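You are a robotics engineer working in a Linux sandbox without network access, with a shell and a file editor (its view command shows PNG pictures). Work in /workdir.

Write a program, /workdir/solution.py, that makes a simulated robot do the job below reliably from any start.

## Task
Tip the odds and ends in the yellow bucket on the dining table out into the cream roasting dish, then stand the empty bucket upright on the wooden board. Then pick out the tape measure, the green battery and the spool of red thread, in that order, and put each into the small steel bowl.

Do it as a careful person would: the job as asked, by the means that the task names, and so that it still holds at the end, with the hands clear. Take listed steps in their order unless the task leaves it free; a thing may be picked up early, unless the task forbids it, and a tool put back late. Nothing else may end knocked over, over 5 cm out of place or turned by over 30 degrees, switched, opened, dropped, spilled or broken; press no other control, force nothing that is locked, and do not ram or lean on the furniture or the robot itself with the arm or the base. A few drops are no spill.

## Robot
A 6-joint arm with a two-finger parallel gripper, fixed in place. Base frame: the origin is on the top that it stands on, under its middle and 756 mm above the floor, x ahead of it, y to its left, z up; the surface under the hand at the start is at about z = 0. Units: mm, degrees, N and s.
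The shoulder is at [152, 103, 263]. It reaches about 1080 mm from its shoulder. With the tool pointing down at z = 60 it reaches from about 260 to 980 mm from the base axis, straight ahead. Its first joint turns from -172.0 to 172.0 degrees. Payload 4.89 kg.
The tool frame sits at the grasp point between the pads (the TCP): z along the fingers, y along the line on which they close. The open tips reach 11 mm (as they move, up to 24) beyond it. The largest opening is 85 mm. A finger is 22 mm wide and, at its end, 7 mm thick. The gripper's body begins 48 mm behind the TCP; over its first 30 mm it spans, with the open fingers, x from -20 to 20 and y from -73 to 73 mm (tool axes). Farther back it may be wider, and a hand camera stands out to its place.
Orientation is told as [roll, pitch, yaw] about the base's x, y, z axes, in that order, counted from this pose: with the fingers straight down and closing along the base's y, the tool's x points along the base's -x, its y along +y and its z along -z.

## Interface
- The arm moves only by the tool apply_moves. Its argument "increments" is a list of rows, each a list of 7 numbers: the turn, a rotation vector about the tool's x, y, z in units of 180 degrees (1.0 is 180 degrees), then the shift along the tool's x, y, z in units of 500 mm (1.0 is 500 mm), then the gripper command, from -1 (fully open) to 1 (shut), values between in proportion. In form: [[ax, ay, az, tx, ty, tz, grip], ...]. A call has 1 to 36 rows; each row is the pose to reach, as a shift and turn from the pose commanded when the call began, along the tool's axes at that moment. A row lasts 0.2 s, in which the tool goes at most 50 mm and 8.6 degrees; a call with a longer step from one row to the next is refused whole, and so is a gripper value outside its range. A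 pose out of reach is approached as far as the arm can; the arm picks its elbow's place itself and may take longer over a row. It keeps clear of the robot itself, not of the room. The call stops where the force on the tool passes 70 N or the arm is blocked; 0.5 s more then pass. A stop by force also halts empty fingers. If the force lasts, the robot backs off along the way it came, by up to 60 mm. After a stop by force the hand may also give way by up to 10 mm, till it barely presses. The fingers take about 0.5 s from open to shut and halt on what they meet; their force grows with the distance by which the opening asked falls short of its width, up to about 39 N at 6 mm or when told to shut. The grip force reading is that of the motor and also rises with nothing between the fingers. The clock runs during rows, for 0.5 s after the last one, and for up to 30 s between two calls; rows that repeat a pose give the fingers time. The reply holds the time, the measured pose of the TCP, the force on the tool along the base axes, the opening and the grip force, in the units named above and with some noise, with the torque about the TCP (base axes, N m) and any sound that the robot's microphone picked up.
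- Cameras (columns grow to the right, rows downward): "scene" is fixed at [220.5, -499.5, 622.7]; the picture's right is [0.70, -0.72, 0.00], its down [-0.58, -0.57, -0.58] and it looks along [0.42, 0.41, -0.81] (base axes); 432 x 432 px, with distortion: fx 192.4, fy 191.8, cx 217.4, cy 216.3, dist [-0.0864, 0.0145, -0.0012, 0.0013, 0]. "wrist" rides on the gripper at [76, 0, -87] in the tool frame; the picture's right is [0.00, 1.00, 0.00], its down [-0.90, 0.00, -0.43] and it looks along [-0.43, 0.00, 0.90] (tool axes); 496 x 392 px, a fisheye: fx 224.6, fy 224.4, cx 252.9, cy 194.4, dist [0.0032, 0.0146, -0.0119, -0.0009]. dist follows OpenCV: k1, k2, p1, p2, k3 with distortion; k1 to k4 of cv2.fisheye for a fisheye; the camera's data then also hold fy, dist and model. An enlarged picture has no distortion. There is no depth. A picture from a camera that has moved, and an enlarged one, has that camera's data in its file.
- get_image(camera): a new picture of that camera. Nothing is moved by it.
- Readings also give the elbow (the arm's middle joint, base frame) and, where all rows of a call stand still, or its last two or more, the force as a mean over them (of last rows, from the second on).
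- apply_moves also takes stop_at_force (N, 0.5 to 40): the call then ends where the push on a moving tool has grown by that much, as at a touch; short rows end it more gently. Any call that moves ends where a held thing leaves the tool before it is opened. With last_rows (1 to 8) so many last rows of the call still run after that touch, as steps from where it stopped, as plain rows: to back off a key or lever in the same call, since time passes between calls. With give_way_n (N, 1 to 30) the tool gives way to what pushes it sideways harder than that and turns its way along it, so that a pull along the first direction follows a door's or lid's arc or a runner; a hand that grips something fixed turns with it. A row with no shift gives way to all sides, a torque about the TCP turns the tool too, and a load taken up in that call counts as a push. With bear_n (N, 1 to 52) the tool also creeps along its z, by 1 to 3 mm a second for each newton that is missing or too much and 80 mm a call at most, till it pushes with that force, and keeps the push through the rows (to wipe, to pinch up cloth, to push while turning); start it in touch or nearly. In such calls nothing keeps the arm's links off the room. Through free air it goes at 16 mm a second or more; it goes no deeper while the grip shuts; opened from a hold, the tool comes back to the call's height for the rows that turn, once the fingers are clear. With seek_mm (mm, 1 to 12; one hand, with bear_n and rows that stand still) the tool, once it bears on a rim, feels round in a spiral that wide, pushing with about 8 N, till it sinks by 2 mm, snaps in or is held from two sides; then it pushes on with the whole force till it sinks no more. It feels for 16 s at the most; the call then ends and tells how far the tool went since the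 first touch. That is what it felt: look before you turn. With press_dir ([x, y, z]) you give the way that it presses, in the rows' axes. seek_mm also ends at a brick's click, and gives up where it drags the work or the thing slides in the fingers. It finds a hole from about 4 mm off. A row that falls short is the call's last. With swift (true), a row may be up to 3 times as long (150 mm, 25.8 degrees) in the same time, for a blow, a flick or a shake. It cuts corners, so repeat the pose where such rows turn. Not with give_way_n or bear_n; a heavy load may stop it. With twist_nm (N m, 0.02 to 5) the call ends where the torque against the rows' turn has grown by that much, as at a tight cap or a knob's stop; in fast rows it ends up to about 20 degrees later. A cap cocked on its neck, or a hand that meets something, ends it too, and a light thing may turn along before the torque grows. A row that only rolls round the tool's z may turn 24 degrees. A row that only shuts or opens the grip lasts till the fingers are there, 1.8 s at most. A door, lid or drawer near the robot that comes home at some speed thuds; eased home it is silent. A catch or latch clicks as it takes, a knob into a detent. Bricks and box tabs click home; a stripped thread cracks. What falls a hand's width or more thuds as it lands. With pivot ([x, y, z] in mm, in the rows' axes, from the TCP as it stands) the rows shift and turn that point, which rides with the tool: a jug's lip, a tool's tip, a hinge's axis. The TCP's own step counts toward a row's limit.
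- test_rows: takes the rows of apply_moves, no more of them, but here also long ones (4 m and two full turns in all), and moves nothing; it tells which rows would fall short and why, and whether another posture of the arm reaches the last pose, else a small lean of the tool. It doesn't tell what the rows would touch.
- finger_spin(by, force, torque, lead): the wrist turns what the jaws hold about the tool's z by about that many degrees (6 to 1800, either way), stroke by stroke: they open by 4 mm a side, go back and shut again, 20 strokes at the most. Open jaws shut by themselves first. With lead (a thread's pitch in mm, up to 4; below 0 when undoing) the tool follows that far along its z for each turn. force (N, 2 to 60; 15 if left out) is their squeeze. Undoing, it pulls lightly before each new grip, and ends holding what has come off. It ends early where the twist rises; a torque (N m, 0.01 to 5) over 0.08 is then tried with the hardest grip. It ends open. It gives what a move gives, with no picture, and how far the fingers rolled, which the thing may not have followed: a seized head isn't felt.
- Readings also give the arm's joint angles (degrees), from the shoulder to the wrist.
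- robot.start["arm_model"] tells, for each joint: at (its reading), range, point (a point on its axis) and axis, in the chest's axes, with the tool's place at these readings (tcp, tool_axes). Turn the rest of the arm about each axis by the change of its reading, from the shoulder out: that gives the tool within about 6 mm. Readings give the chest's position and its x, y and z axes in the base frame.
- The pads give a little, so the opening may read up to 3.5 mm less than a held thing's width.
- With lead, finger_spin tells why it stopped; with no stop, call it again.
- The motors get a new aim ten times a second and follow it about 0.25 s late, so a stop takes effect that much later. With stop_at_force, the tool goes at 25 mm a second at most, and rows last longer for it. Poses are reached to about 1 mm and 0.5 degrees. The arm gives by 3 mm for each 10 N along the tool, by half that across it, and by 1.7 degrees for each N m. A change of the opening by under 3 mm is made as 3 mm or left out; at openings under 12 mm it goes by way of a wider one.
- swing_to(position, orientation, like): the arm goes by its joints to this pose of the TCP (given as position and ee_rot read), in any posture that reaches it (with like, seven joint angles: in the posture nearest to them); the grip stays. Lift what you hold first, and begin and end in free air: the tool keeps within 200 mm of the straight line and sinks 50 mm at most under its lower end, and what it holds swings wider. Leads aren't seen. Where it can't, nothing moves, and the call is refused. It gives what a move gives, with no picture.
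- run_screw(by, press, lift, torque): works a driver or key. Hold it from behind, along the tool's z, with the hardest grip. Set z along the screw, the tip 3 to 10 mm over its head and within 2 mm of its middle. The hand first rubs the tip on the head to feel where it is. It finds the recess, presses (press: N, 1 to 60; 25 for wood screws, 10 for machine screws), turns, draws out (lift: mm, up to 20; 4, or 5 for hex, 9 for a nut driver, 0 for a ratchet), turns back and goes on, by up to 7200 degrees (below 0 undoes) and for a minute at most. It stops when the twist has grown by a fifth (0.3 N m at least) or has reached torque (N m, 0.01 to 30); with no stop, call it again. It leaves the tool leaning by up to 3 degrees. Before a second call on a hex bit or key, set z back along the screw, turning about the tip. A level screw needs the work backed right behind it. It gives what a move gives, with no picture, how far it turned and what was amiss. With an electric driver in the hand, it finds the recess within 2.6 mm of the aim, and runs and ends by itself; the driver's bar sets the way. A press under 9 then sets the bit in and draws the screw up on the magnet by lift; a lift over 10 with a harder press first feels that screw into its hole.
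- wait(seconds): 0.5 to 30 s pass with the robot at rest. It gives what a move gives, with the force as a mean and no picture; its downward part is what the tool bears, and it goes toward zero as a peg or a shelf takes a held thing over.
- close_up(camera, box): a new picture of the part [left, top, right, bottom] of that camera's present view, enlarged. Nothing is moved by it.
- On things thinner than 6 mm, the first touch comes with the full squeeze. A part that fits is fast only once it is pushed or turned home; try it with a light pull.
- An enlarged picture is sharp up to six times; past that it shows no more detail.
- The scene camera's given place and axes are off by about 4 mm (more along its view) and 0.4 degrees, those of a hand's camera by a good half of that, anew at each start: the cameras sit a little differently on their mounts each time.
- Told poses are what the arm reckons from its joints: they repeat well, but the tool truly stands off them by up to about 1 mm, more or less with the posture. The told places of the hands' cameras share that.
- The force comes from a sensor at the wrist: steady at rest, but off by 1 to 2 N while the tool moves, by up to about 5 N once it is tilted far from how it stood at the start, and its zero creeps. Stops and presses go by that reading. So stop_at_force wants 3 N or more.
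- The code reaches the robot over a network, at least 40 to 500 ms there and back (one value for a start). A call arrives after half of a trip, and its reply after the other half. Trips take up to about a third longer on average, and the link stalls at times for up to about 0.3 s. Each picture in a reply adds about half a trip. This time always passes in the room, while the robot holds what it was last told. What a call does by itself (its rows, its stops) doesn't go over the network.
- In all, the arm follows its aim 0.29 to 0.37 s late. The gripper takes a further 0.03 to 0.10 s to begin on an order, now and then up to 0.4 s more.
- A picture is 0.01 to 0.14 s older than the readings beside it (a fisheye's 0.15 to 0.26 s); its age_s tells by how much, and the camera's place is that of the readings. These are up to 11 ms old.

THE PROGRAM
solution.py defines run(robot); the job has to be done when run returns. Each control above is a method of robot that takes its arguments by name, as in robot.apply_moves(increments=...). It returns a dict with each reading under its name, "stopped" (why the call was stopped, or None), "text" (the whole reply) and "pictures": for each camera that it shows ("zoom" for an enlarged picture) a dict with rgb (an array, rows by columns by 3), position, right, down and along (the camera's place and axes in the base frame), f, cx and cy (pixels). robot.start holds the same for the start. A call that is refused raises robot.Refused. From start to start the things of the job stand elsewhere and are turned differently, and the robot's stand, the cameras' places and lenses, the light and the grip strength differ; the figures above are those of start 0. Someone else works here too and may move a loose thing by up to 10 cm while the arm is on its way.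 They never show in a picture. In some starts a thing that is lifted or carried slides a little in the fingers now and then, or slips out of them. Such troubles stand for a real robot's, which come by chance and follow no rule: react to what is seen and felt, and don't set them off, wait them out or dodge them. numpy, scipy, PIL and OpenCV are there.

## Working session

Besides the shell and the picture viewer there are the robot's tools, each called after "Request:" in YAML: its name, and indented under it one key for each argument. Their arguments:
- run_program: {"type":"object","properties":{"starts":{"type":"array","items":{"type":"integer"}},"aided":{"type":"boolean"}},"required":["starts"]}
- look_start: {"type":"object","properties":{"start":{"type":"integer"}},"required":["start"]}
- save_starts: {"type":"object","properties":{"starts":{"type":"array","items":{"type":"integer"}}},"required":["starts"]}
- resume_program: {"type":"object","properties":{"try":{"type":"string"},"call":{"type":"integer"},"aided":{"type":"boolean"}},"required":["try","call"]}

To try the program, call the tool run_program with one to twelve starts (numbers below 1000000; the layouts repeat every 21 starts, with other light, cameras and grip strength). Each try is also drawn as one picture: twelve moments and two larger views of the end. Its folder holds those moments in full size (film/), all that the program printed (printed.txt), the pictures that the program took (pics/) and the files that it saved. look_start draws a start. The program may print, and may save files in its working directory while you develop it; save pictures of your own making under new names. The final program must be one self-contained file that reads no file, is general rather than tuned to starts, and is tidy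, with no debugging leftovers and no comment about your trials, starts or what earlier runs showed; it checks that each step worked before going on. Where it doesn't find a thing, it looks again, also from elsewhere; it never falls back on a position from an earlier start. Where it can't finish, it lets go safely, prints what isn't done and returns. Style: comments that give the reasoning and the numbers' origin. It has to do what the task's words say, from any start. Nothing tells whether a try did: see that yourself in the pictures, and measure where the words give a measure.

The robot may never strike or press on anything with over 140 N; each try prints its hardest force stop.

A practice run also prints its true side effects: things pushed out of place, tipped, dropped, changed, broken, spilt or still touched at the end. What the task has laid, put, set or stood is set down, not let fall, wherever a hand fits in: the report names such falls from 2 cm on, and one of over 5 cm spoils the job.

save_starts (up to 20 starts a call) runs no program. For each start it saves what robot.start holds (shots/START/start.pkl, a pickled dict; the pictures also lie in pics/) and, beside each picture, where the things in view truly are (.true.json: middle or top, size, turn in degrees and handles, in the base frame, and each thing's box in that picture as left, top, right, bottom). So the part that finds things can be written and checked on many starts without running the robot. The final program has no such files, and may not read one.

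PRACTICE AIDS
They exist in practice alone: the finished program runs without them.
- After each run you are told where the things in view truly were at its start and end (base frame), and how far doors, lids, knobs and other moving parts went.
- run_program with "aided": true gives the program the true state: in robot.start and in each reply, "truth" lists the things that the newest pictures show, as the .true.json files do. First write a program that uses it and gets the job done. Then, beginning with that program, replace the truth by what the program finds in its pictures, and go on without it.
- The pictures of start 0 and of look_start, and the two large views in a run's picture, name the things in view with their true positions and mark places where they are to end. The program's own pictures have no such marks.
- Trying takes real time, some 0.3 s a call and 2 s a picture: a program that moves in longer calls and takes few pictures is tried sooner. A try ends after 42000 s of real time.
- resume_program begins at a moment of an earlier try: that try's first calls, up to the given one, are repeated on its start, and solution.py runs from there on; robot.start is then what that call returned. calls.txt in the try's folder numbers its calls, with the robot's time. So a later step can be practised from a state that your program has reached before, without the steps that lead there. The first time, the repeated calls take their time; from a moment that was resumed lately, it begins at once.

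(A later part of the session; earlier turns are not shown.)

```bash
cd /workdir; cat dev/src/80_job.py
```

```text
# ---------------------------------------------------------------- looking about

# Views of the table from 630 mm, as bearing from the first joint's axis, distance and pitch.
# The first group covers most of the arm's reach; the others are for what that leaves unfound.
SURVEY = ([(a, 500, 0) for a in (-70, -40, -10, 20)],
          [(a, 850, 26) for a in (10, -15, -40, -65)],
          [(a, 480, 0) for a in (-82, -55, 5, 50, 80)])
TABLE_MIDDLE, TABLE_EXTENT = np.array([500.0, -100.0, 0.0]), 800


class Scout:
    """Keeps the world's picture of the table up to date, by moving the hand camera about."""

    def __init__(self, arm, world):
        self.arm, self.world = arm, world
        self.load = None                        # points of the small thing in hand, tool frame

    def go(self, goal):
        path = plan_transit(self.world, self.arm.pose, goal, self.load)
        if path is None:
            raise Stopped("there is no free way")
        self.arm.follow(path, 1.0 if self.load is None else 0.7)

    def aim(self, target, distance, wish=(0, 0, 0), earlier=()):
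        """Takes the camera to a view of target; it stays where it is if there is none."""
        path = plan_look(self.world, self.arm.pose, np.array(target, float), distance, wish,
                         [picture.place for picture in earlier], self.load)
        if path:
            self.arm.follow(path, 1.0 if self.load is None else 0.7)

    def picture(self):
        picture = self.arm.picture()
        if self.load is not None:
            picture.hide(picture.cover(picture.tool.apply(self.load)), picture.maps)
        return picture

    def sweep(self, views):
        """Pictures from these survey views, beginning at the nearer end."""
        poses = [camera_pose(SHOULDER * [1, 1, 0] + distance * heading(course), course, pitch, 630)
                 for course, distance, pitch in views]
        if apart(poses[-1], self.arm.pose) < apart(poses[0], self.arm.pose):
            poses.reverse()
        for pose in poses:
            if self.world.path_room([pose])[0] > 10:
                self.go(pose)
                yield self.picture()

    def blank_out(self, pictures, sought):
        """Hides the things that could be taken for the sought one, or stand in front of it."""
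        world = self.world
        for picture in pictures:
            if world.bucket is not None and sought is not BUCKET:
                picture.hide(picture.cover(world.bucket.apply(BUCKET_SKIN)), [sought.colour])
            for other in (DISH, BOARD) if sought is BOWL else ():
                pose = getattr(world, other.name)
                if pose is not None:
                    picture.hide(picture.cover(pose.apply(other.shape.corners)), [sought.colour])

    def survey(self):
        """Finds the four large things and what else stands about, and trues the camera."""
        world, pictures = self.world, []
        self.arm.shift(UP * max(450 - self.arm.pose.p[2], 0), 1.0)
        for views in SURVEY:
            pictures += self.sweep(views)
            for thing in LARGE_THINGS:
                self.blank_out(pictures, thing)
                fit = find_large(pictures, thing, TABLE_MIDDLE, TABLE_EXTENT)
                setattr(world, thing.name, fit and fit.pose)
            missing = [thing.name for thing in LARGE_THINGS if getattr(world, thing.name) is None]
            if not missing:
                break
        else:
            raise Unfinished("can't find the " + " or the ".join(missing))
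        # Candles are 260 high on a foot 84 across; the fruit stands up to 100 high in its bowl.
        for x, y in find_candles(pictures, TABLE_MIDDLE, TABLE_EXTENT):
            if min(np.hypot(x - p.p[0], y - p.p[1]) for p in (world.bucket, world.board)) > 160:
                world.others += [post(x, y, 24, 265), post(x, y, 48, 60)]
        fruit = find_large(pictures, FRUIT_BOWL, TABLE_MIDDLE, TABLE_EXTENT)
        if fruit:
            world.others.append(post(*fruit.pose.p[:2], 145, 100))
        for swing in (-90, 90):
            self.aim(world.dish.p, 330, (0, 0, swing))
            pictures.append(self.picture())
        self.blank_out(pictures[-2:], DISH)
        self.arm.mount = mount_error(pictures, [(t, getattr(world, t.name)) for t in LARGE_THINGS])

    def sight(self, thing, picture):
        """Takes the thing's place from this picture. Gives how far it has moved, or None."""
        old = getattr(self.world, thing.name)
        self.blank_out([picture], thing)
        fit = find_large([picture], thing, old.p, 160, old.p[2], [old])
        if fit is None:
            return None
        setattr(self.world, thing.name, fit.pose)
        turned = abs(wrap(2 * (fit.pose.yaw - old.yaw))) / 2 if thing.half[0] != thing.half[1] else 0
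        return apart(fit.pose, old) + np.radians(turned) * thing.half[1]

    def swing_for(self, thing):
        """The hand's swing that lays the thing's long side across the picture, clear of the fingers."""
        pose = getattr(self.world, thing.name)
        return wrap(2 * (pose.yaw - bearing(pose.p - SHOULDER))) / 2 * (thing.half[0] != thing.half[1])

    def look_at(self, thing, distance):
        """A picture from over the thing, whose place is taken from it; farther off if need be."""
        failed = []
        for _ in range(5):
            target = getattr(self.world, thing.name).p + UP * thing.top / 2
            self.aim(target, distance * (1 + 0.4 * len(failed)), (0, 0, self.swing_for(thing)), failed)
            picture = self.picture()
            moved = self.sight(thing, picture)
            if moved is None:
                failed.append(picture)
            elif moved < 40:
                return picture
        raise Unfinished(f"can't find the {thing.name} again")

    def look_at_bucket(self):
        """Takes the bucket's pose, leaning or not, from two or three sides; gives the top view."""
        world, pictures = self.world, []
        outward = bearing(world.bucket.p - SHOULDER)
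        for distance, wish in ((330, (0, 0, 0)), (400, (outward + 60, 36, 0)),
                               (400, (outward - 60, 36, 0)), (520, (outward, 24, 0))):
            self.aim(world.bucket.p + BUCKET_HEIGHT * UP, distance, wish, pictures)
            pictures.append(self.picture())
            fits = [find_large(pictures, BUCKET, world.bucket.p, 400, z) for z in (0, BOARD_HEIGHT)]
            level = [f for f in fits if f and f.match > 0.8
                     and world.floor_at(f.pose.p) == f.pose.p[2]
                     and world.distance(f.pose.apply(ring(BUCKET_FOOT - 5, 2)), ("bucket",)).min() > 0]
            if not level and len(pictures) > 2:
                # It may have come down on the edge of the board or the dish.
                seeds = likely_places(pictures, BUCKET, world.bucket.p, 600, 20.0)
                level = [f for f in (fit_outline(pictures, BUCKET.colour, BUCKET.shape, seed, LEANING,
                                                 (60, 40, 25, 15, 8, 5)) for seed in seeds)
                         if f.match > 0.6 and tilt_of(f.pose) < 35]
            if level:
                world.bucket = turned_to_handle(pictures, max(level, key=lambda f: f.match).pose)
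                return pictures[0]
        raise Unfinished("the bucket isn't to be found standing")

    def views_into_dish(self):
        """Pictures from above, and then from the sides: from straight above, a standing spool
        shows no red and a tape measure on its edge no blue."""
        views = [self.look_at(DISH, 300)]
        yield views[0]
        place = self.world.dish.p
        for side in (-60, 90):
            self.aim(place, 300, (bearing(place - SHOULDER) + side, 36, self.swing_for(DISH)), views)
            views.append(self.picture())
            yield views[-1]

    def spots_in_dish(self, thing, picture):
        confine([picture], self.world, DISH)
        return [spot for spot in marked_spots([picture], thing, self.world.dish.p, 200)
                if self.world.in_dish(spot)]

    def likely_spots(self, thing, near, surveys):
        """Where the small thing seems to be: in the dish, near that place, in view of the surveys,
        or in the bowl. The bowl comes first if that place is over it."""
        world = self.world
        if world.in_bowl(near):
            self.look_at(BOWL, 230)
            yield world.bowl.p + 30 * UP
        for picture in self.views_into_dish():
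            yield from self.spots_in_dish(thing, picture)[:2]
        pictures = []
        for course in (0, 120, 240):
            self.aim(near * [1, 1, 0], 420, (course, 24, 0), pictures)
            pictures.append(self.picture())
        for views in (None, *surveys):
            pictures = list(self.sweep(views)) if views else pictures
            fit = find_small(pictures, thing, world, None, TABLE_MIDDLE, TABLE_EXTENT)
            if convincing(fit):
                yield fit.pose.p
        if surveys:
            self.look_at(BOWL, 230)
            yield world.bowl.p + 30 * UP

    def locate(self, thing, near, released=None):
        """The small thing's pose, and those of the others next to it, from two enlarged views.

        `released` is its pose as it was let go deep in the bowl. It may show badly in the dark
        there, or slide under the others; so that pose holds unless it is seen elsewhere.
        """
        world = self.world
        self.arm.opening = MAX_GAP
        for spot in self.likely_spots(thing, near, () if released else SURVEY):
            # The camera stays on the side of the dish's middle, where no wall is in its way.
            # Elsewhere the spot may be past the table's edge, so the hand stays over the chairs.
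            vessel, pictures = world.vessel_at(spot), []
            course = bearing(spot - (world.dish.p if vessel is DISH else SHOULDER))
            for side in (-60, 60):
                self.aim(spot, 240 if vessel else 460, (course + side, 24, 0), pictures)
                pictures.append(self.arm.close_up(spot, 95))
            fits = find_all_small(pictures, world, spot, 110)
            fit = fits.pop(thing.name, None)
            if fit and (released and vessel is BOWL or convincing(fit) and (vessel or fit.match > 0.8)):
                return fit.pose, [(t, fits[t.name].pose) for t in SMALL_THINGS if t.name in fits]
        if released:
            return released, []
        raise Unfinished(f"can't find the {thing.name}")

    def lies_there(self, thing, pose):
        """Whether a picture from here agrees that the small thing hasn't moved."""
        picture = self.picture()
        confine([picture], self.world, self.world.vessel_at(pose.p))
        if judge([picture], thing, pose).seen < 0.4:
            return True
        fit = judge([picture], thing, settle([picture], thing, pose, (0, 0, 6, 4, 4, 0)))
        return convincing(fit) and apart(fit.pose, pose) < 6


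# ---------------------------------------------------------------- the job

RIM_OPENING = 55.0                              # leaves 20 mm to each side of the bucket's lip


class Job:
    def __init__(self, robot):
        self.arm, self.world = Arm(robot), World()
        self.scout = Scout(self.arm, self.world)
        self.hold = None                        # on the bucket, while the hand has it
        self.new_holds = 0                      # how often it was put back for a better one
        self.tipped = False
        self.doubted = None                     # where a small thing seemed to have gone from
        self.in_bowl = []                       # the things in it, with their poses in its frame

    def let_go(self):
        """Frees the hand: what it holds goes back the way it came and is set down first."""
        arm = self.arm
        if arm.holds_something and len(arm.trail) > 3:
            first = arm.trail[0]
            try:
                # It may hang lower than it did, so the way ends 40 mm up and the rest is felt.
                arm.follow([x.shifted(40 * UP * ramp(apart(x, first), 250, 150))
                            for x in arm.trail[::-1]], 0.6)
                arm.feel(first, 8 if self.hold else 4, 3.0)
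            except Stopped:
                if arm.holds_something:
                    arm.feel(arm.pose.shifted(-UP * (arm.pose.p[2] - 25)), 8)
        if self.hold:
            self.world.bucket = upright(self.held_bucket(), 0)
        if arm.opening == 0:
            arm.set_fingers(RIM_OPENING if self.hold else arm.gap + 8)
        self.hold = self.scout.load = None
        for way_out in (-100 * arm.pose.R[:, 2], 100 * UP):
            if self.world.path_room(line(arm.pose, arm.pose.shifted(way_out), 4))[-1] > 0:
                return arm.shift(way_out)

    # -- the bucket

    def bucket_is_full(self, picture):
        """The smallest thing covers 680 square mm; a glint may do so too, so the dish decides."""
        if not self.tipped:
            return True
        if bucket_contents(picture, self.world.bucket) < 200:
            return False
        views = list(self.scout.views_into_dish())
        return not all(any(self.scout.spots_in_dish(thing, view) for view in views)
                       for thing in SMALL_THINGS)

    def bucket_is_on_board(self):
        """Level, and with its foot over the board's edge by a finger's breadth at most."""
        foot = self.world.board.local(self.world.bucket.apply(ring(BUCKET_FOOT, 0)))
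        return tilt_of(self.world.bucket) < 4 and box_distance(foot, *BOARD_HALF).max() < 8

    def held_bucket(self):
        return self.arm.pose.then(self.hold.grip.inverse())

    def carry(self, buckets, pace):
        self.arm.follow(tool_poses(self.hold, buckets), pace)
        if not self.arm.holds_something:
            raise Stopped("the bucket has slipped out")

    def sight_past_bucket(self, thing):
        """How far the thing has moved, by a picture taken with the bucket in hand; or None."""
        picture = self.arm.picture()
        self.world.bucket = self.held_bucket()
        picture.hide(picture.cover(self.world.bucket.apply(self.hold.skin)), picture.maps)
        return self.scout.sight(thing, picture)

    def take_bucket(self, to_tip):
        arm, world = self.arm, self.world
        hold, path = plan_hold(world, arm.pose, to_tip)
        arm.opening = RIM_OPENING
        arm.follow(path)
        again = fit_outline([arm.picture()], BUCKET.colour, BUCKET.shape, world.bucket,
                            ROUND_ON_TABLE, (15, 8, 5))
        if again.match < 0.5 or apart(again.pose, world.bucket) > 10:
            raise Stopped("the bucket has been moved")
        goal = world.bucket.then(hold.grip)
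        # The rim ends 6 mm from the palm, so a touch in the last 15 mm is only that.
        if arm.feel(goal, 8) and np.linalg.norm(arm.pose.p - goal.p) > 15:
            raise Stopped("a finger has met the rim")
        arm.set_fingers(0)
        self.hold = hold
        self.carry(lifting_path(hold, world.bucket, SLANT * to_tip), 0.5)

    def tip_bucket(self):
        world, hold = self.world, self.hold
        for _ in range(4):
            approach = plan_approach(world, hold, self.held_bucket())
            if approach is None:
                break
            way, path = approach
            self.carry(path, 0.7)
            moved = self.sight_past_bucket(DISH)
            if moved is None:
                break
            # With the lip deep between them the fingers stand 14 mm apart; once it has slid down
            # to the pads, 7. The hold is then too short to be trusted, if a better one can be had.
            if self.arm.gap < 11 and self.new_holds < 2:
                self.new_holds += 1
                raise Stopped("the bucket has slid in the fingers")
            if moved < 15:
                # Slowly from 70 degrees on, so that the things slide out and aren't thrown.
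                for tilts, pace in ((np.linspace(SLANT, 70, 8), 0.7), (np.linspace(70, way.limit, 12), 0.25),
                                    (np.linspace(way.limit, SLANT, 20), 0.7)):
                    self.carry(tipping_path(world, hold, way.course, way.ahead, tilts), pace)
                    if tilts[-1] == way.limit:
                        self.tipped = True
                        self.arm.send([self.arm.pose] * 5)
                return
        raise Stopped("the bucket can't be got over the dish")

    def stand_bucket(self):
        arm, world, hold = self.arm, self.world, self.hold
        for _ in range(4):
            spot = world.board.apply(plan_bucket_spot(world))
            plan = plan_standing(world, hold, self.held_bucket(), spot)
            if plan is None:
                break
            self.carry(plan[0], 0.7)
            moved = self.sight_past_bucket(BOARD)
            if moved is None:
                break
            over = plan[1]
            path = plan_carry(world, hold, plan[0][-1], over)
            if moved < 6 and path:
                # The hand leans back by the sag. Beyond the bucket's weight of 4.5 N, it presses.
                level = rocked(hold.angle, hold.grip, SAG)
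                self.carry(path + [upright(over, BOARD_HEIGHT + 55).then(level)], 0.6)
                arm.feel(upright(over, BOARD_HEIGHT - 6).then(level).then(hold.grip), 7, 2.5)
                arm.set_fingers(RIM_OPENING)
                self.hold, world.bucket = None, upright(over, BOARD_HEIGHT)
                return arm.withdraw(100)
        raise Stopped("the bucket can't be got over the board")

    def see_to_bucket(self):
        """Tips it out and stands it on the board, as far as the pictures show that it needs to be."""
        troubled = False
        for _ in range(7):
            try:
                picture = self.scout.look_at_bucket()
                if troubled:
                    self.scout.look_at(DISH, 300)
                    self.scout.look_at(BOARD, 330)
                troubled, full = False, self.bucket_is_full(picture)
                if not full and self.bucket_is_on_board():
                    return
                self.take_bucket(full)
                if full:
                    self.tip_bucket()
                self.stand_bucket()
            except Stopped as trouble:
                print("Trying again:", trouble)
                troubled = True
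                self.let_go()
        raise Unfinished("the bucket won't be handled")

    # -- the small things

    def bowl_ground(self):
        bowl = self.world.bowl
        return Ground(self.world, bowl.p, [(t, bowl.then(pose)) for t, pose in self.in_bowl])

    def choose_grasp(self, thing, pose, others, least):
        """The grasp that is best for both taking the thing and setting it down, or None."""
        ground, bowl, options = Ground(self.world, pose.p, others), self.bowl_ground(), []
        for grasp in plan_grasps(self.world, ground, thing, pose, least):
            release = plan_release(self.world, bowl, thing, grasp)
            if release:
                options.append((grasp.cost + 0.6 * release[0], grasp))
        return min(options, key=lambda o: o[0])[1] if options else None

    def drag(self, thing, pose, others):
        """Drags the thing into the open; False if the fingers can't get on top of it."""
        arm, plan = self.arm, plan_drag(self.world, Ground(self.world, pose.p, others), thing, pose)
        if plan:
            tool, stroke, _ = plan
            arm.opening = 0
            self.scout.go(tool.shifted(UP * 70))
            if arm.feel(tool.shifted(-8 * UP), 4, 3.0):
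                rows = line(arm.pose, arm.pose.shifted(stroke), 14)
                arm.send(rows + rows[-1:], bear_n=6, press_dir=(-UP @ arm.pose.R).tolist())
            arm.shift(UP * 70)
        return bool(plan)

    def set_aside(self, thing, pose, others):
        """Moves the thing to a free place in the dish; False if it can't be gripped."""
        for grasp in plan_grasps(self.world, Ground(self.world, pose.p, others), thing, pose, 2):
            tool = plan_aside(self.world, thing, grasp, others)
            if tool:
                self.pick(thing, pose, grasp)
                self.scout.go(tool.shifted(UP * 80))
                self.arm.feel(tool.shifted(-5 * UP), 4, 3.0)
                self.release(grasp)
                return True
        return False

    def make_room(self, thing, pose, others, riders):
        """Frees a thing that others lie on, or that they or the dish's walls hem in."""
        world, own = self.world, (thing, pose)
        others = sorted(others, key=lambda other: apart(other[1], pose))
        clearing = [(move, other) for other in riders or others for move in (self.set_aside, self.drag)]
        if riders or plan_grasps(world, Ground(world, pose.p, []), thing, pose, 3):
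            moves = clearing + [(self.drag, own)]
        else:
            moves = [(self.drag, own)] + clearing
        if not any(move(*one, [x for x in [own] + others if x is not one]) for move, one in moves):
            raise Stopped(f"the {thing.name} can't be got at")

    def topple(self, pose, others):
        """Lays the tape measure flat from standing on its edge; False if there is no way to."""
        arm, plan = self.arm, plan_topple(self.world, Ground(self.world, pose.p, others), pose)
        if plan:
            tool, stroke = plan
            arm.opening = 0
            self.scout.go(tool.shifted(UP * 70))
            if not arm.feel(tool, 4):
                arm.feel(tool.shifted(stroke), 5)
            arm.shift(UP * 70)
        return bool(plan)

    def pick(self, thing, pose, grasp):
        arm = self.arm
        arm.opening = grasp.opening
        self.scout.go(grasp.tool.shifted(-HOVER * grasp.tool.R[:, 2]))
        # From here the thing may show badly, so one that was found twice in a place is there.
        if not (self.doubted and apart(self.doubted, pose) < 5 or self.scout.lies_there(thing, pose)):
            self.doubted = pose
            raise Stopped(f"the {thing.name} may have been moved")
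        # The tips end a mm or two over the floor, so a touch in the last 3 mm is only that.
        if arm.feel(grasp.tool, 5, 4.0) and np.linalg.norm(arm.pose.p - grasp.tool.p) > 3:
            raise Blocked("a finger has met something")
        arm.set_fingers(0)
        # The pads give by 3.5 mm, the spool's thread is 4.5 thinner than its flanges, and a
        # weak grip may leave the thing a little askew.
        if not grasp.width - 9 < arm.gap < 1.15 * grasp.width + 3:
            raise Blocked(f"the fingers haven't closed on the {thing.name}")
        self.scout.load = grasp.held.apply(thing.shape.corners * 1.15)
        arm.shift(UP * (HOVER + 15), 0.5)

    def release(self, grasp):
        self.arm.set_fingers(max(self.arm.gap + 3, grasp.width) + 7)
        self.scout.load = None
        self.arm.withdraw(HOVER)

    def place(self, thing, grasp):
        """Sets the held thing down in the bowl, and gives the pose in which it was let go."""
        arm, world, met = self.arm, self.world, []
        for _ in range(6):
            release = plan_release(world, self.bowl_ground(), thing, grasp, met)
            if release is None:
                break
            tool = release[1]
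            self.scout.go(tool.shifted(UP * 80))
            if not arm.holds_something:
                raise Stopped(f"the {thing.name} has slipped out")
            planned = world.bowl
            moved = self.scout.sight(BOWL, self.scout.picture())
            if moved is None or moved > 8:
                self.scout.look_at(BOWL, 230)
                continue
            tool = tool.shifted(world.bowl.p - planned.p)
            # It goes 3 mm past the plan at most: more would tip the light bowl.
            if not arm.feel(tool.shifted(UP * 25), 4):
                arm.feel(tool.shifted(-3 * UP), 4, 2.0)
            # An early touch may be the thing's own on another, or a finger's with the thing in
            # the air. So other places are tried first, and it is never let go over 45 mm up.
            height = arm.pose.apply(self.scout.load)[:, 2].min()
            if arm.pose.p[2] < tool.p[2] + 12 or height < (45 if len(met) > 1 else 20):
                released = arm.pose.then(grasp.held)
                self.release(grasp)
                return released
            met.append(arm.pose.apply(grasp.held.p))
            arm.shift(UP * 50)
            self.scout.look_at(BOWL, 230)
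        raise Stopped(f"the {thing.name} can't be got into the bowl")

    def transfer(self, thing):
        """Brings a small thing into the bowl, and returns once it has been found there."""
        world, near, released, least = self.world, self.world.dish.p, None, 2
        for attempt in range(15):
            try:
                pose, others = self.scout.locate(thing, near, released)
                if world.in_bowl(pose.p):
                    self.in_bowl.append((thing, world.bowl.inverse().then(pose)))
                    return
                near, released = pose.p, None
                riders = [other for other in others if rests_on(other, (thing, pose))]
                # Standing in the bowl, the tape measure would be in the fingers' way later on.
                if (thing is TAPE and stands(thing, pose.R) == 1 and attempt < 3 and not riders
                        and self.topple(pose, others)):
                    continue
                grasp = None if riders else self.choose_grasp(thing, pose, others, least)
                if grasp:
                    self.pick(thing, pose, grasp)
                    released, near = self.place(thing, grasp), world.bowl.p
                else:
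                    least = 2
                    self.make_room(thing, pose, others, riders)
            except Stopped as trouble:
                print("Trying again:", trouble)
                least += 2 * isinstance(trouble, Blocked)
                self.let_go()
                near = self.arm.pose.p
        raise Unfinished(f"the {thing.name} won't go into the bowl")


def run(robot):
    job = Job(robot)
    steps = [("finding the things", job.scout.survey),
             ("tipping the bucket out and standing it on the board", job.see_to_bucket)]
    steps += [(f"putting the {thing.name} into the bowl", partial(job.transfer, thing))
              for thing in SMALL_THINGS]
    steps.append(("checking that the bucket still stands on the board", job.see_to_bucket))
    for k, (_, step) in enumerate(steps):
        try:
            step()
        except (Unfinished, Stopped, robot.Refused) as trouble:
            print(f"Stopped, as {trouble}. Not done:", "; ".join(name for name, _ in steps[k:]))
            with contextlib.suppress(Stopped, robot.Refused):
                job.let_go()
            return
    print("Done.")
```

```bash
cd /workdir; cat dev/src/30_plan.py dev/src/40_motion.py
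```

```text
# ---------------------------------------------------------------- planning the free moves

WANTED_ROOM = 30.0                              # covers the errors of the pictures and the models


def shortfall(room):
    """How badly a path cuts into the wanted room, beyond what its two ends dictate."""
    steps = np.arange(len(room))
    due = np.minimum(room[0] + 4.0 * steps, room[-1] + 4.0 * steps[::-1])
    return float(np.max(np.minimum(due - 3.0, WANTED_ROOM) - room).clip(0))


def plan_transit(world, start, goal, load=None):
    """Tool poses from start to goal: straight if that is free, else in a raised arc.

    `load` holds points of a carried thing, in the tool frame. Returns None if all are blocked.
    """
    count = 8 + int(max(np.linalg.norm(goal.p - start.p) / 25, angle_between(start, goal) / 5))
    paths = [line(start, goal, count)]
    ends = to_posture(*stack([start, goal]))
    count += int(np.degrees(np.abs(ends[1] - ends[0])[[0, 3, 5]].max()) / 5)
    for lift in (0, 50, 100, 170, 250, 350):
        rise = int(lift / 20)
        share = np.r_[np.zeros(rise), np.linspace(0, 1, count), np.ones(rise)]
        posture = ends[0] + share[:, None] * (ends[1] - ends[0])
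        up = np.minimum(np.arange(len(share)), np.arange(len(share))[::-1]).clip(0, rise)
        top = ends[:, 2].min() + lift
        posture[:, 2] += np.maximum(top - posture[:, 2], 0) * up / max(rise, 1)
        posture[:, 2] = posture[:, 2].clip(None, FULL_STRETCH - 60)
        posture[1:-1, 1] = np.minimum(posture[1:-1, 1],
                                      np.sqrt(FULL_STRETCH ** 2 - posture[1:-1, 2] ** 2) - 1)
        paths.append([Pose(*x) for x in zip(*from_posture(posture))])
    best, best_cost = None, 22.0
    for path in paths:
        room = world.path_room(path)
        room[0] = max(room[0], room[1] - 20)    # the arm is there already, whatever the model says
        if load is not None:
            p, R = stack(path)
            room = np.minimum(room, world.distance(p[:, None] + load @ R.transpose(0, 2, 1)).min(1))
        cost = shortfall(room) if room.min() > -100 else 1e3
        if cost < best_cost:
            best, best_cost = path, cost
        if cost == 0:
            break
    return best


def camera_pose(target, course, pitch, distance, spin=0.0):
    """The tool pose that aims the hand camera at target from this distance.

    The view is `pitch` degrees off the vertical towards `course`; spin turns the tool about it.
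    The target shows 8 degrees above the picture's middle, well away from the fingers.
    """
    view = turn(np.cross(heading(course), UP), pitch)
    R = view @ turn(UP, course + spin) @ FINGERS_DOWN @ turn([0, 1, 0], CAMERA_PITCH - 8)
    return Pose(np.asarray(target, float) + distance * view[:, 2] - R @ CAMERA_PLACE, R)


def plan_look(world, now, target, distance, wish=(0, 0, 0), avoid=(), load=None):
    """The reachable viewpoint on target that is nearest to the wished course, pitch and swing.

    Viewpoints close to those in `avoid` (camera places) are passed over.
    """
    outward = bearing(target - SHOULDER)
    wanted = turn(np.cross(heading(wish[0]), UP), wish[1])[:, 2]
    views = [(0.0, outward)] + [(pitch, outward + c) for pitch in (12, 24, 36, 48)
                                for c in range(-180, 180, 30)]
    poses, costs = [], []
    for pitch, course in views:
        off = np.degrees(np.arccos(min(1.0, wanted @ turn(np.cross(heading(course), UP), pitch)[:, 2])))
        for swing in (0, -45, 45, -90, 90):
            for scale in (1.0, 1.3):
                poses.append(camera_pose(target, course, pitch, distance * scale,
                                         outward + swing - course))
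                costs.append(off + 0.12 * abs(swing - wish[2]) + 40 * (scale - 1))
    p, R = stack(poses)
    room = np.where(can_take(p, R, 2), world.arm_room(p, R), -1e3)
    costs = np.array(costs) + 2.0 * np.maximum(WANTED_ROOM - room, 0)
    for place in avoid:
        costs += 100 * (np.linalg.norm(p + R @ CAMERA_PLACE - place, axis=1) < 0.4 * distance)
    for k in np.argsort(costs)[:12]:
        path = plan_transit(world, now, poses[k], load) if room[k] > 12 else None
        if path:
            return path
    return None


# ---------------------------------------------------------------- planning with the bucket

# The fingers straddle the wall, leaning as it does, with the rim deep between them. Upright,
# the full bucket (7.5 N, 138 mm from the wall) would pry a weak grip open. Its weight acts some
# 155 mm below the fingers, so carrying it at a slant halves that lever.
RIM_DEPTH, WALL_LEAN, SLANT = 44.0, 6.5, 25.0
PLAY, SAG = 7.0, 3.0                            # degrees that it may rock in them, and usually hangs
CARRY_ROOM = 90.0                               # under the carried bucket: 30 over dish and bowl
FULL_TILT, LEAST_TILT = 124, 112                # things slide out by 102 degrees, plus the play

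# Where on the rim, the tool in the bucket's frame, and the bucket's skin at both ends of the play.
Hold = namedtuple("Hold", "angle grip skin")


def rocked(angle, grip, by):
    """The bucket turned about the fingers, so that its far side rises by this many degrees."""
    R = turn(np.cross(UP, heading(angle)), by)
    return Pose(grip.p - R @ grip.p, R)


def rim_hold(angle, side):
    """The hold at this angle from the spout; side (1 or -1) says where the camera is."""
    out = heading(angle)
    lean = turn(np.cross(UP, out), WALL_LEAN)
    y, z = side * lean @ out, -lean @ UP
    grip = Pose(out * (BUCKET_RIM - 1) + UP * BUCKET_HEIGHT + RIM_DEPTH * z, np.c_[np.cross(y, z), y, z])
    return Hold(angle, grip, np.vstack([rocked(angle, grip, by).apply(BUCKET_SKIN)
                                        for by in (-PLAY, PLAY)]))


def tool_poses(hold, buckets):
    return [bucket.then(hold.grip) for bucket in buckets]


def at_height(hold, bucket, lowest=CARRY_ROOM):
    """The pose moved up or down till the bucket's lowest point, play included, is this high."""
    return bucket.shifted(UP * (lowest - bucket.apply(hold.skin)[:, 2].min()))


def lifting_path(hold, bucket, slant):
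    """Bucket poses that slant it while the table still bears its far edge, and then lift it."""
    edge = -BUCKET_FOOT * heading(hold.angle)
    turns = [turn(np.cross(UP, edge), angle) for angle in np.linspace(0, slant, 4)]
    path = [bucket.then(Pose(edge - R @ edge, R)) for R in turns]
    return path + line(path[-1], at_height(hold, path[-1]), 4)[1:]


def dish_run(dish, course):
    """Distance from the dish's middle to its inner wall along this course."""
    along = np.abs(dish.R.T @ heading(course))[:2]
    return float(np.min((np.array(DISH_HALF) - 10) / np.maximum(along, 1e-6)))


def tipping_path(world, hold, course, ahead, tilts):
    """Bucket poses that tip it towards `course`, over the side opposite the fingers.

    It starts with its lip `ahead` mm past the dish's middle, where the hand camera sees the dish.
    From 70 degrees on (the wall is level at 84) the lip stays over the dish, well back from
    the middle to give the things room to roll, and as low as the dish's rim allows.
    """
    forward = heading(course)
    lip = heading(hold.angle + 180) * BUCKET_RIM
    lip[2] = BUCKET_HEIGHT
    facing = turn(UP, course - hold.angle - 180)
    back = -0.5 * dish_run(world.dish, course)
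    path = []
    for tilt in tilts:
        R = turn(np.cross(UP, forward), tilt) @ facing
        along = np.interp(tilt, (SLANT, 72), (ahead, back))
        lowest = np.interp(tilt, (50, 85), (CARRY_ROOM, DISH_HEIGHT + 12))
        path.append(at_height(hold, Pose(world.dish.p + along * forward - R @ lip, R), lowest))
    return path


Tipping = namedtuple("Tipping", "cost course ahead limit")


def plan_tipping(world, hold):
    """The ways to tip the bucket with this hold, best first."""
    tilts = np.r_[np.linspace(SLANT, 100, 9), 106:FULL_TILT + 1:3]
    options = []
    for course in world.dish.yaw + np.arange(0, 360, 15):
        for ahead in (400, 320, 240, 160):
            path = tipping_path(world, hold, course, ahead, tilts)
            # The lip is meant to come close to the dish; the arm must keep off it all the same.
            room = np.minimum(world.path_room(tool_poses(hold, path), ("bucket",)),
                              world.bucket_room(path, hold, ("dish", "bowl")))
            good = int(np.argmax(np.r_[room, -1] < 12))
            if good == 0 or tilts[good - 1] < LEAST_TILT:
                continue
            limit = tilts[good - 1]
            # Along the dish the things have most room, and don't run into a corner.
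            askew = 90 - abs(wrap(2 * (course - world.dish.yaw))) / 2
            cost = (0.2 * askew + 1.5 * max(118 - limit, 0) + 0.3 * (FULL_TILT - limit)
                    + max(40 - room[:good].min(), 0) + 0.1 * (400 - ahead))
            options.append(Tipping(cost, course, ahead, limit))
    return sorted(options)


def plan_carry(world, hold, start, goal):
    """Bucket poses from start to goal, as low as is free; None if there is no way."""
    sixth = to_posture(*stack(tool_poses(hold, (start, goal))))
    # The bucket's turn is what the first and sixth joints do together, so it may be the long way.
    rough = np.degrees((sixth[1, 0] - sixth[0, 0]) - (sixth[1, 5] - sixth[0, 5]))
    spin = rough + wrap(goal.yaw - start.yaw - rough)
    count = 4 + int(max(apart(start, goal) / 20, abs(spin) / 5))
    share = np.linspace(0, 1, count)
    unturned = line(start, Pose(goal.p, turn(UP, -spin) @ goal.R), count)
    across = np.cross(UP, goal.p - start.p) / max(apart(start, goal), 1.0)
    best, best_cost = None, 40.0
    for height in (0, 70, 210):
        for bow in (0, 70, -70, 150, -150):
            path = [Pose(x.p + bow * np.sin(np.pi * s) * across + height * UP, turn(UP, s * spin) @ x.R)
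                    for s, x in zip(share, unturned)]
            if height:
                path = line(start, path[0], 8)[:-1] + path + line(path[-1], goal, 8)[1:]
            room = np.minimum(world.path_room(tool_poses(hold, path), ("bucket",)),
                              world.bucket_room(path, hold))
            cost = 2 * shortfall(room) + 0.08 * height + 0.02 * abs(bow)
            if room.min() > 0 and cost < best_cost:
                best, best_cost = path, cost
            if best_cost == 0:
                return best
    return best


def upright(bucket, height):
    return standing(*bucket.p[:2], bucket.yaw, height)


def plan_approach(world, hold, start):
    """The best way to tip that can be got to from start, and the carry there; or None."""
    for way in plan_tipping(world, hold)[:12]:
        path = plan_carry(world, hold, start, tipping_path(world, hold, way.course, way.ahead, [SLANT])[0])
        if path:
            return way, path
    return None


def plan_hold(world, now, to_tip):
    """A hold on the standing bucket that the arm can take, and the way to just above it.

    The places are bare wall, between the spout and the handle's pivots. The folded handle
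    then hangs under the lip, and swings away from the things as they leave.
    """
    for angles in ((35, -35), (60, -60)):
        options = []
        for hold in (rim_hold(a, side) for a in angles for side in (1, -1)):
            tool = world.bucket.then(hold.grip)
            above = tool.shifted(-100 * tool.R[:, 2])
            lift = lifting_path(hold, world.bucket, SLANT * to_tip)
            if (world.path_room([above] + tool_poses(hold, lift), ("bucket",)).min() < 15
                    or world.bucket_room(lift[3:], hold, ("table", "board", "dish", "bowl")).min() < 5):
                continue
            cost = 0.05 * abs(joints_of(to_posture(*stack([tool])))[0, 5])
            if to_tip:
                approach = plan_approach(world, hold, lift[-1])
                if approach is None:
                    continue
                cost += approach[0].cost
            path = plan_transit(world, now, above)
            if path:
                options.append((cost, hold, path))
        if options:
            return min(options, key=lambda o: o[0])[1:]
    raise Unfinished("no hold on the bucket's rim is within reach")


def plan_standing(world, hold, start, spot):
    """The way to over `spot` on the board, by way of a pose from which the hand camera sees it.

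    Returns the path to that viewpoint and the bucket's pose over the spot, or None.
    """
    options = []
    for yaw in range(0, 360, 20):
        over = at_height(hold, standing(*spot[:2], yaw))
        down = tool_poses(hold, line(over, upright(over, BOARD_HEIGHT), 3))
        room = world.path_room(down, ("bucket",))
        if room.min() < 20 or not can_take(*stack(down), 6).all():
            continue
        for aside in (170, 90, 0):
            view = over.shifted(-aside * over.R @ heading(hold.angle))
            options.append((apart(start, view) / 10 + abs(wrap(yaw - start.yaw)) / 8
                            + (170 - aside) / 4, view, over))
    for _, view, over in sorted(options, key=lambda o: o[0]):
        path = plan_carry(world, hold, start, view)
        if path and plan_carry(world, hold, view, over):
            return path, over
    return None


# ---------------------------------------------------------------- moving

class Stopped(Exception):
    """A move ended early: the arm met something, or what it held has left the fingers."""


class Blocked(Stopped):
    """The fingers didn't get round the thing."""


class Arm:
    """The robot's controls in terms of poses."""

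    def __init__(self, robot):
        self.robot, self.reply = robot, robot.start
        self.opening = MAX_GAP                  # as last asked of the fingers
        self.trail = []                         # the poses passed since they last shut
        self.mount = np.zeros(6)                # the hand camera's error, as far as it is known
        self.lens = Picture(robot.start["pictures"]["wrist"], self.pose, self.gap)

    @property
    def pose(self):
        R = Rotation.from_euler("xyz", self.reply["ee_rot"], degrees=True).as_matrix()
        return Pose(np.array(self.reply["position"], float), R @ FINGERS_DOWN)

    @property
    def gap(self):
        return float(self.reply["finger_gap"])

    @property
    def holds_something(self):
        return self.opening == 0 and self.gap > 3

    def rows(self, poses):
        """Rows are counted from the measured pose, which cancels the arm's sag under a load."""
        here, grip = self.pose, float(np.clip(1 - 2 * self.opening / MAX_GAP, -1, 1))
        return [np.r_[Rotation.from_matrix(here.R.T @ x.R).as_rotvec() / np.pi,
                      here.local(x.p) / 500, grip].tolist() for x in poses]

    def send(self, poses, **options):
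        self.reply = self.robot.apply_moves(increments=self.rows(poses), **options)
        here = self.pose
        reached = np.argmin([np.linalg.norm(x.p - here.p) + 5 * angle_between(x, here) for x in poses])
        self.trail += poses[:reached + 1]
        return self.reply["stopped"]

    def check(self, poses):
        """Rows that fall short may send the arm into another posture, blind to the room."""
        verdict = self.robot.test_rows(increments=self.rows(poses))["text"]
        if "would fall short" in verdict:
            raise Stopped(verdict)

    def follow(self, path, pace=1.0):
        """Goes along the poses at up to pace times 200 mm and 35 degrees a second."""
        path = [self.pose, *path]
        lengths = [max(np.linalg.norm(b.p - a.p) / 40, angle_between(a, b) / 7) / pace + 1e-6
                   for a, b in zip(path, path[1:])]
        marks = np.r_[0, np.cumsum(lengths)]
        # 22 full rows keep a call under half a turn; each call eases in and out and then rests
        # for two rows, so that the arm has caught up before a reading or a picture is taken.
        cuts = np.linspace(0, marks[-1], int(marks[-1] / 22) + 2)
        for begin, end in zip(cuts, cuts[1:]):
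            count = int(end - begin) + 4
            speed = np.minimum(np.minimum(np.arange(1, count + 1), np.arange(count, 0, -1)) / 3, 1)
            places = np.interp(begin + (end - begin) * np.cumsum(speed) / speed.sum(), marks,
                               np.arange(len(path))).clip(0, len(path) - 1.000001)
            rows = [blend(path[int(x)], path[int(x) + 1], x % 1) for x in places]
            self.check(rows)
            if self.send(rows + rows[-1:] * 2):
                raise Stopped(self.reply["stopped"])

    def feel(self, goal, force, step=5.0):
        """Goes straight to goal, `step` mm a row; True if a touch of this force ended it early."""
        start = self.pose
        count = int(max(np.linalg.norm(goal.p - start.p) / step, angle_between(start, goal) / 2)) + 2
        rows = line(start, goal, count)[1:]
        for k in range(0, len(rows), 34):
            part = rows[k:k + 34]
            self.check(part)
            if self.send(part + part[-1:], stop_at_force=force):
                return True
        return False

    def set_fingers(self, opening):
        self.opening, self.trail = min(opening, MAX_GAP), []
        self.send([self.pose] * 3)

    def shift(self, by, pace=0.6):
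        self.follow([self.pose.shifted(by)], pace)

    def withdraw(self, distance):
        """Backs out along the fingers."""
        self.shift(-distance * self.pose.R[:, 2])

    def developed(self, data):
        picture = Picture(data, self.pose, self.gap)
        picture.remount(self.mount)
        return picture

    def picture(self):
        return self.developed(self.robot.get_image(camera="wrist")["pictures"]["wrist"])

    def close_up(self, middle, radius):
        """An enlarged picture of the ball of this radius round `middle`."""
        point = self.lens.tool.apply(self.pose.local(middle))
        (u, v), (height, width) = self.lens.project(point), self.lens.rgb.shape[:2]
        half = min(self.lens.focal[0] * radius / np.linalg.norm(point - self.lens.place), 150)
        u, v = np.clip(u, half, width - half), np.clip(v, half, height - half)
        box = [int(x) for x in (u - half, v - half, u + half, v + half)]
        return self.developed(self.robot.close_up(camera="wrist", box=box)["pictures"]["zoom"])
```

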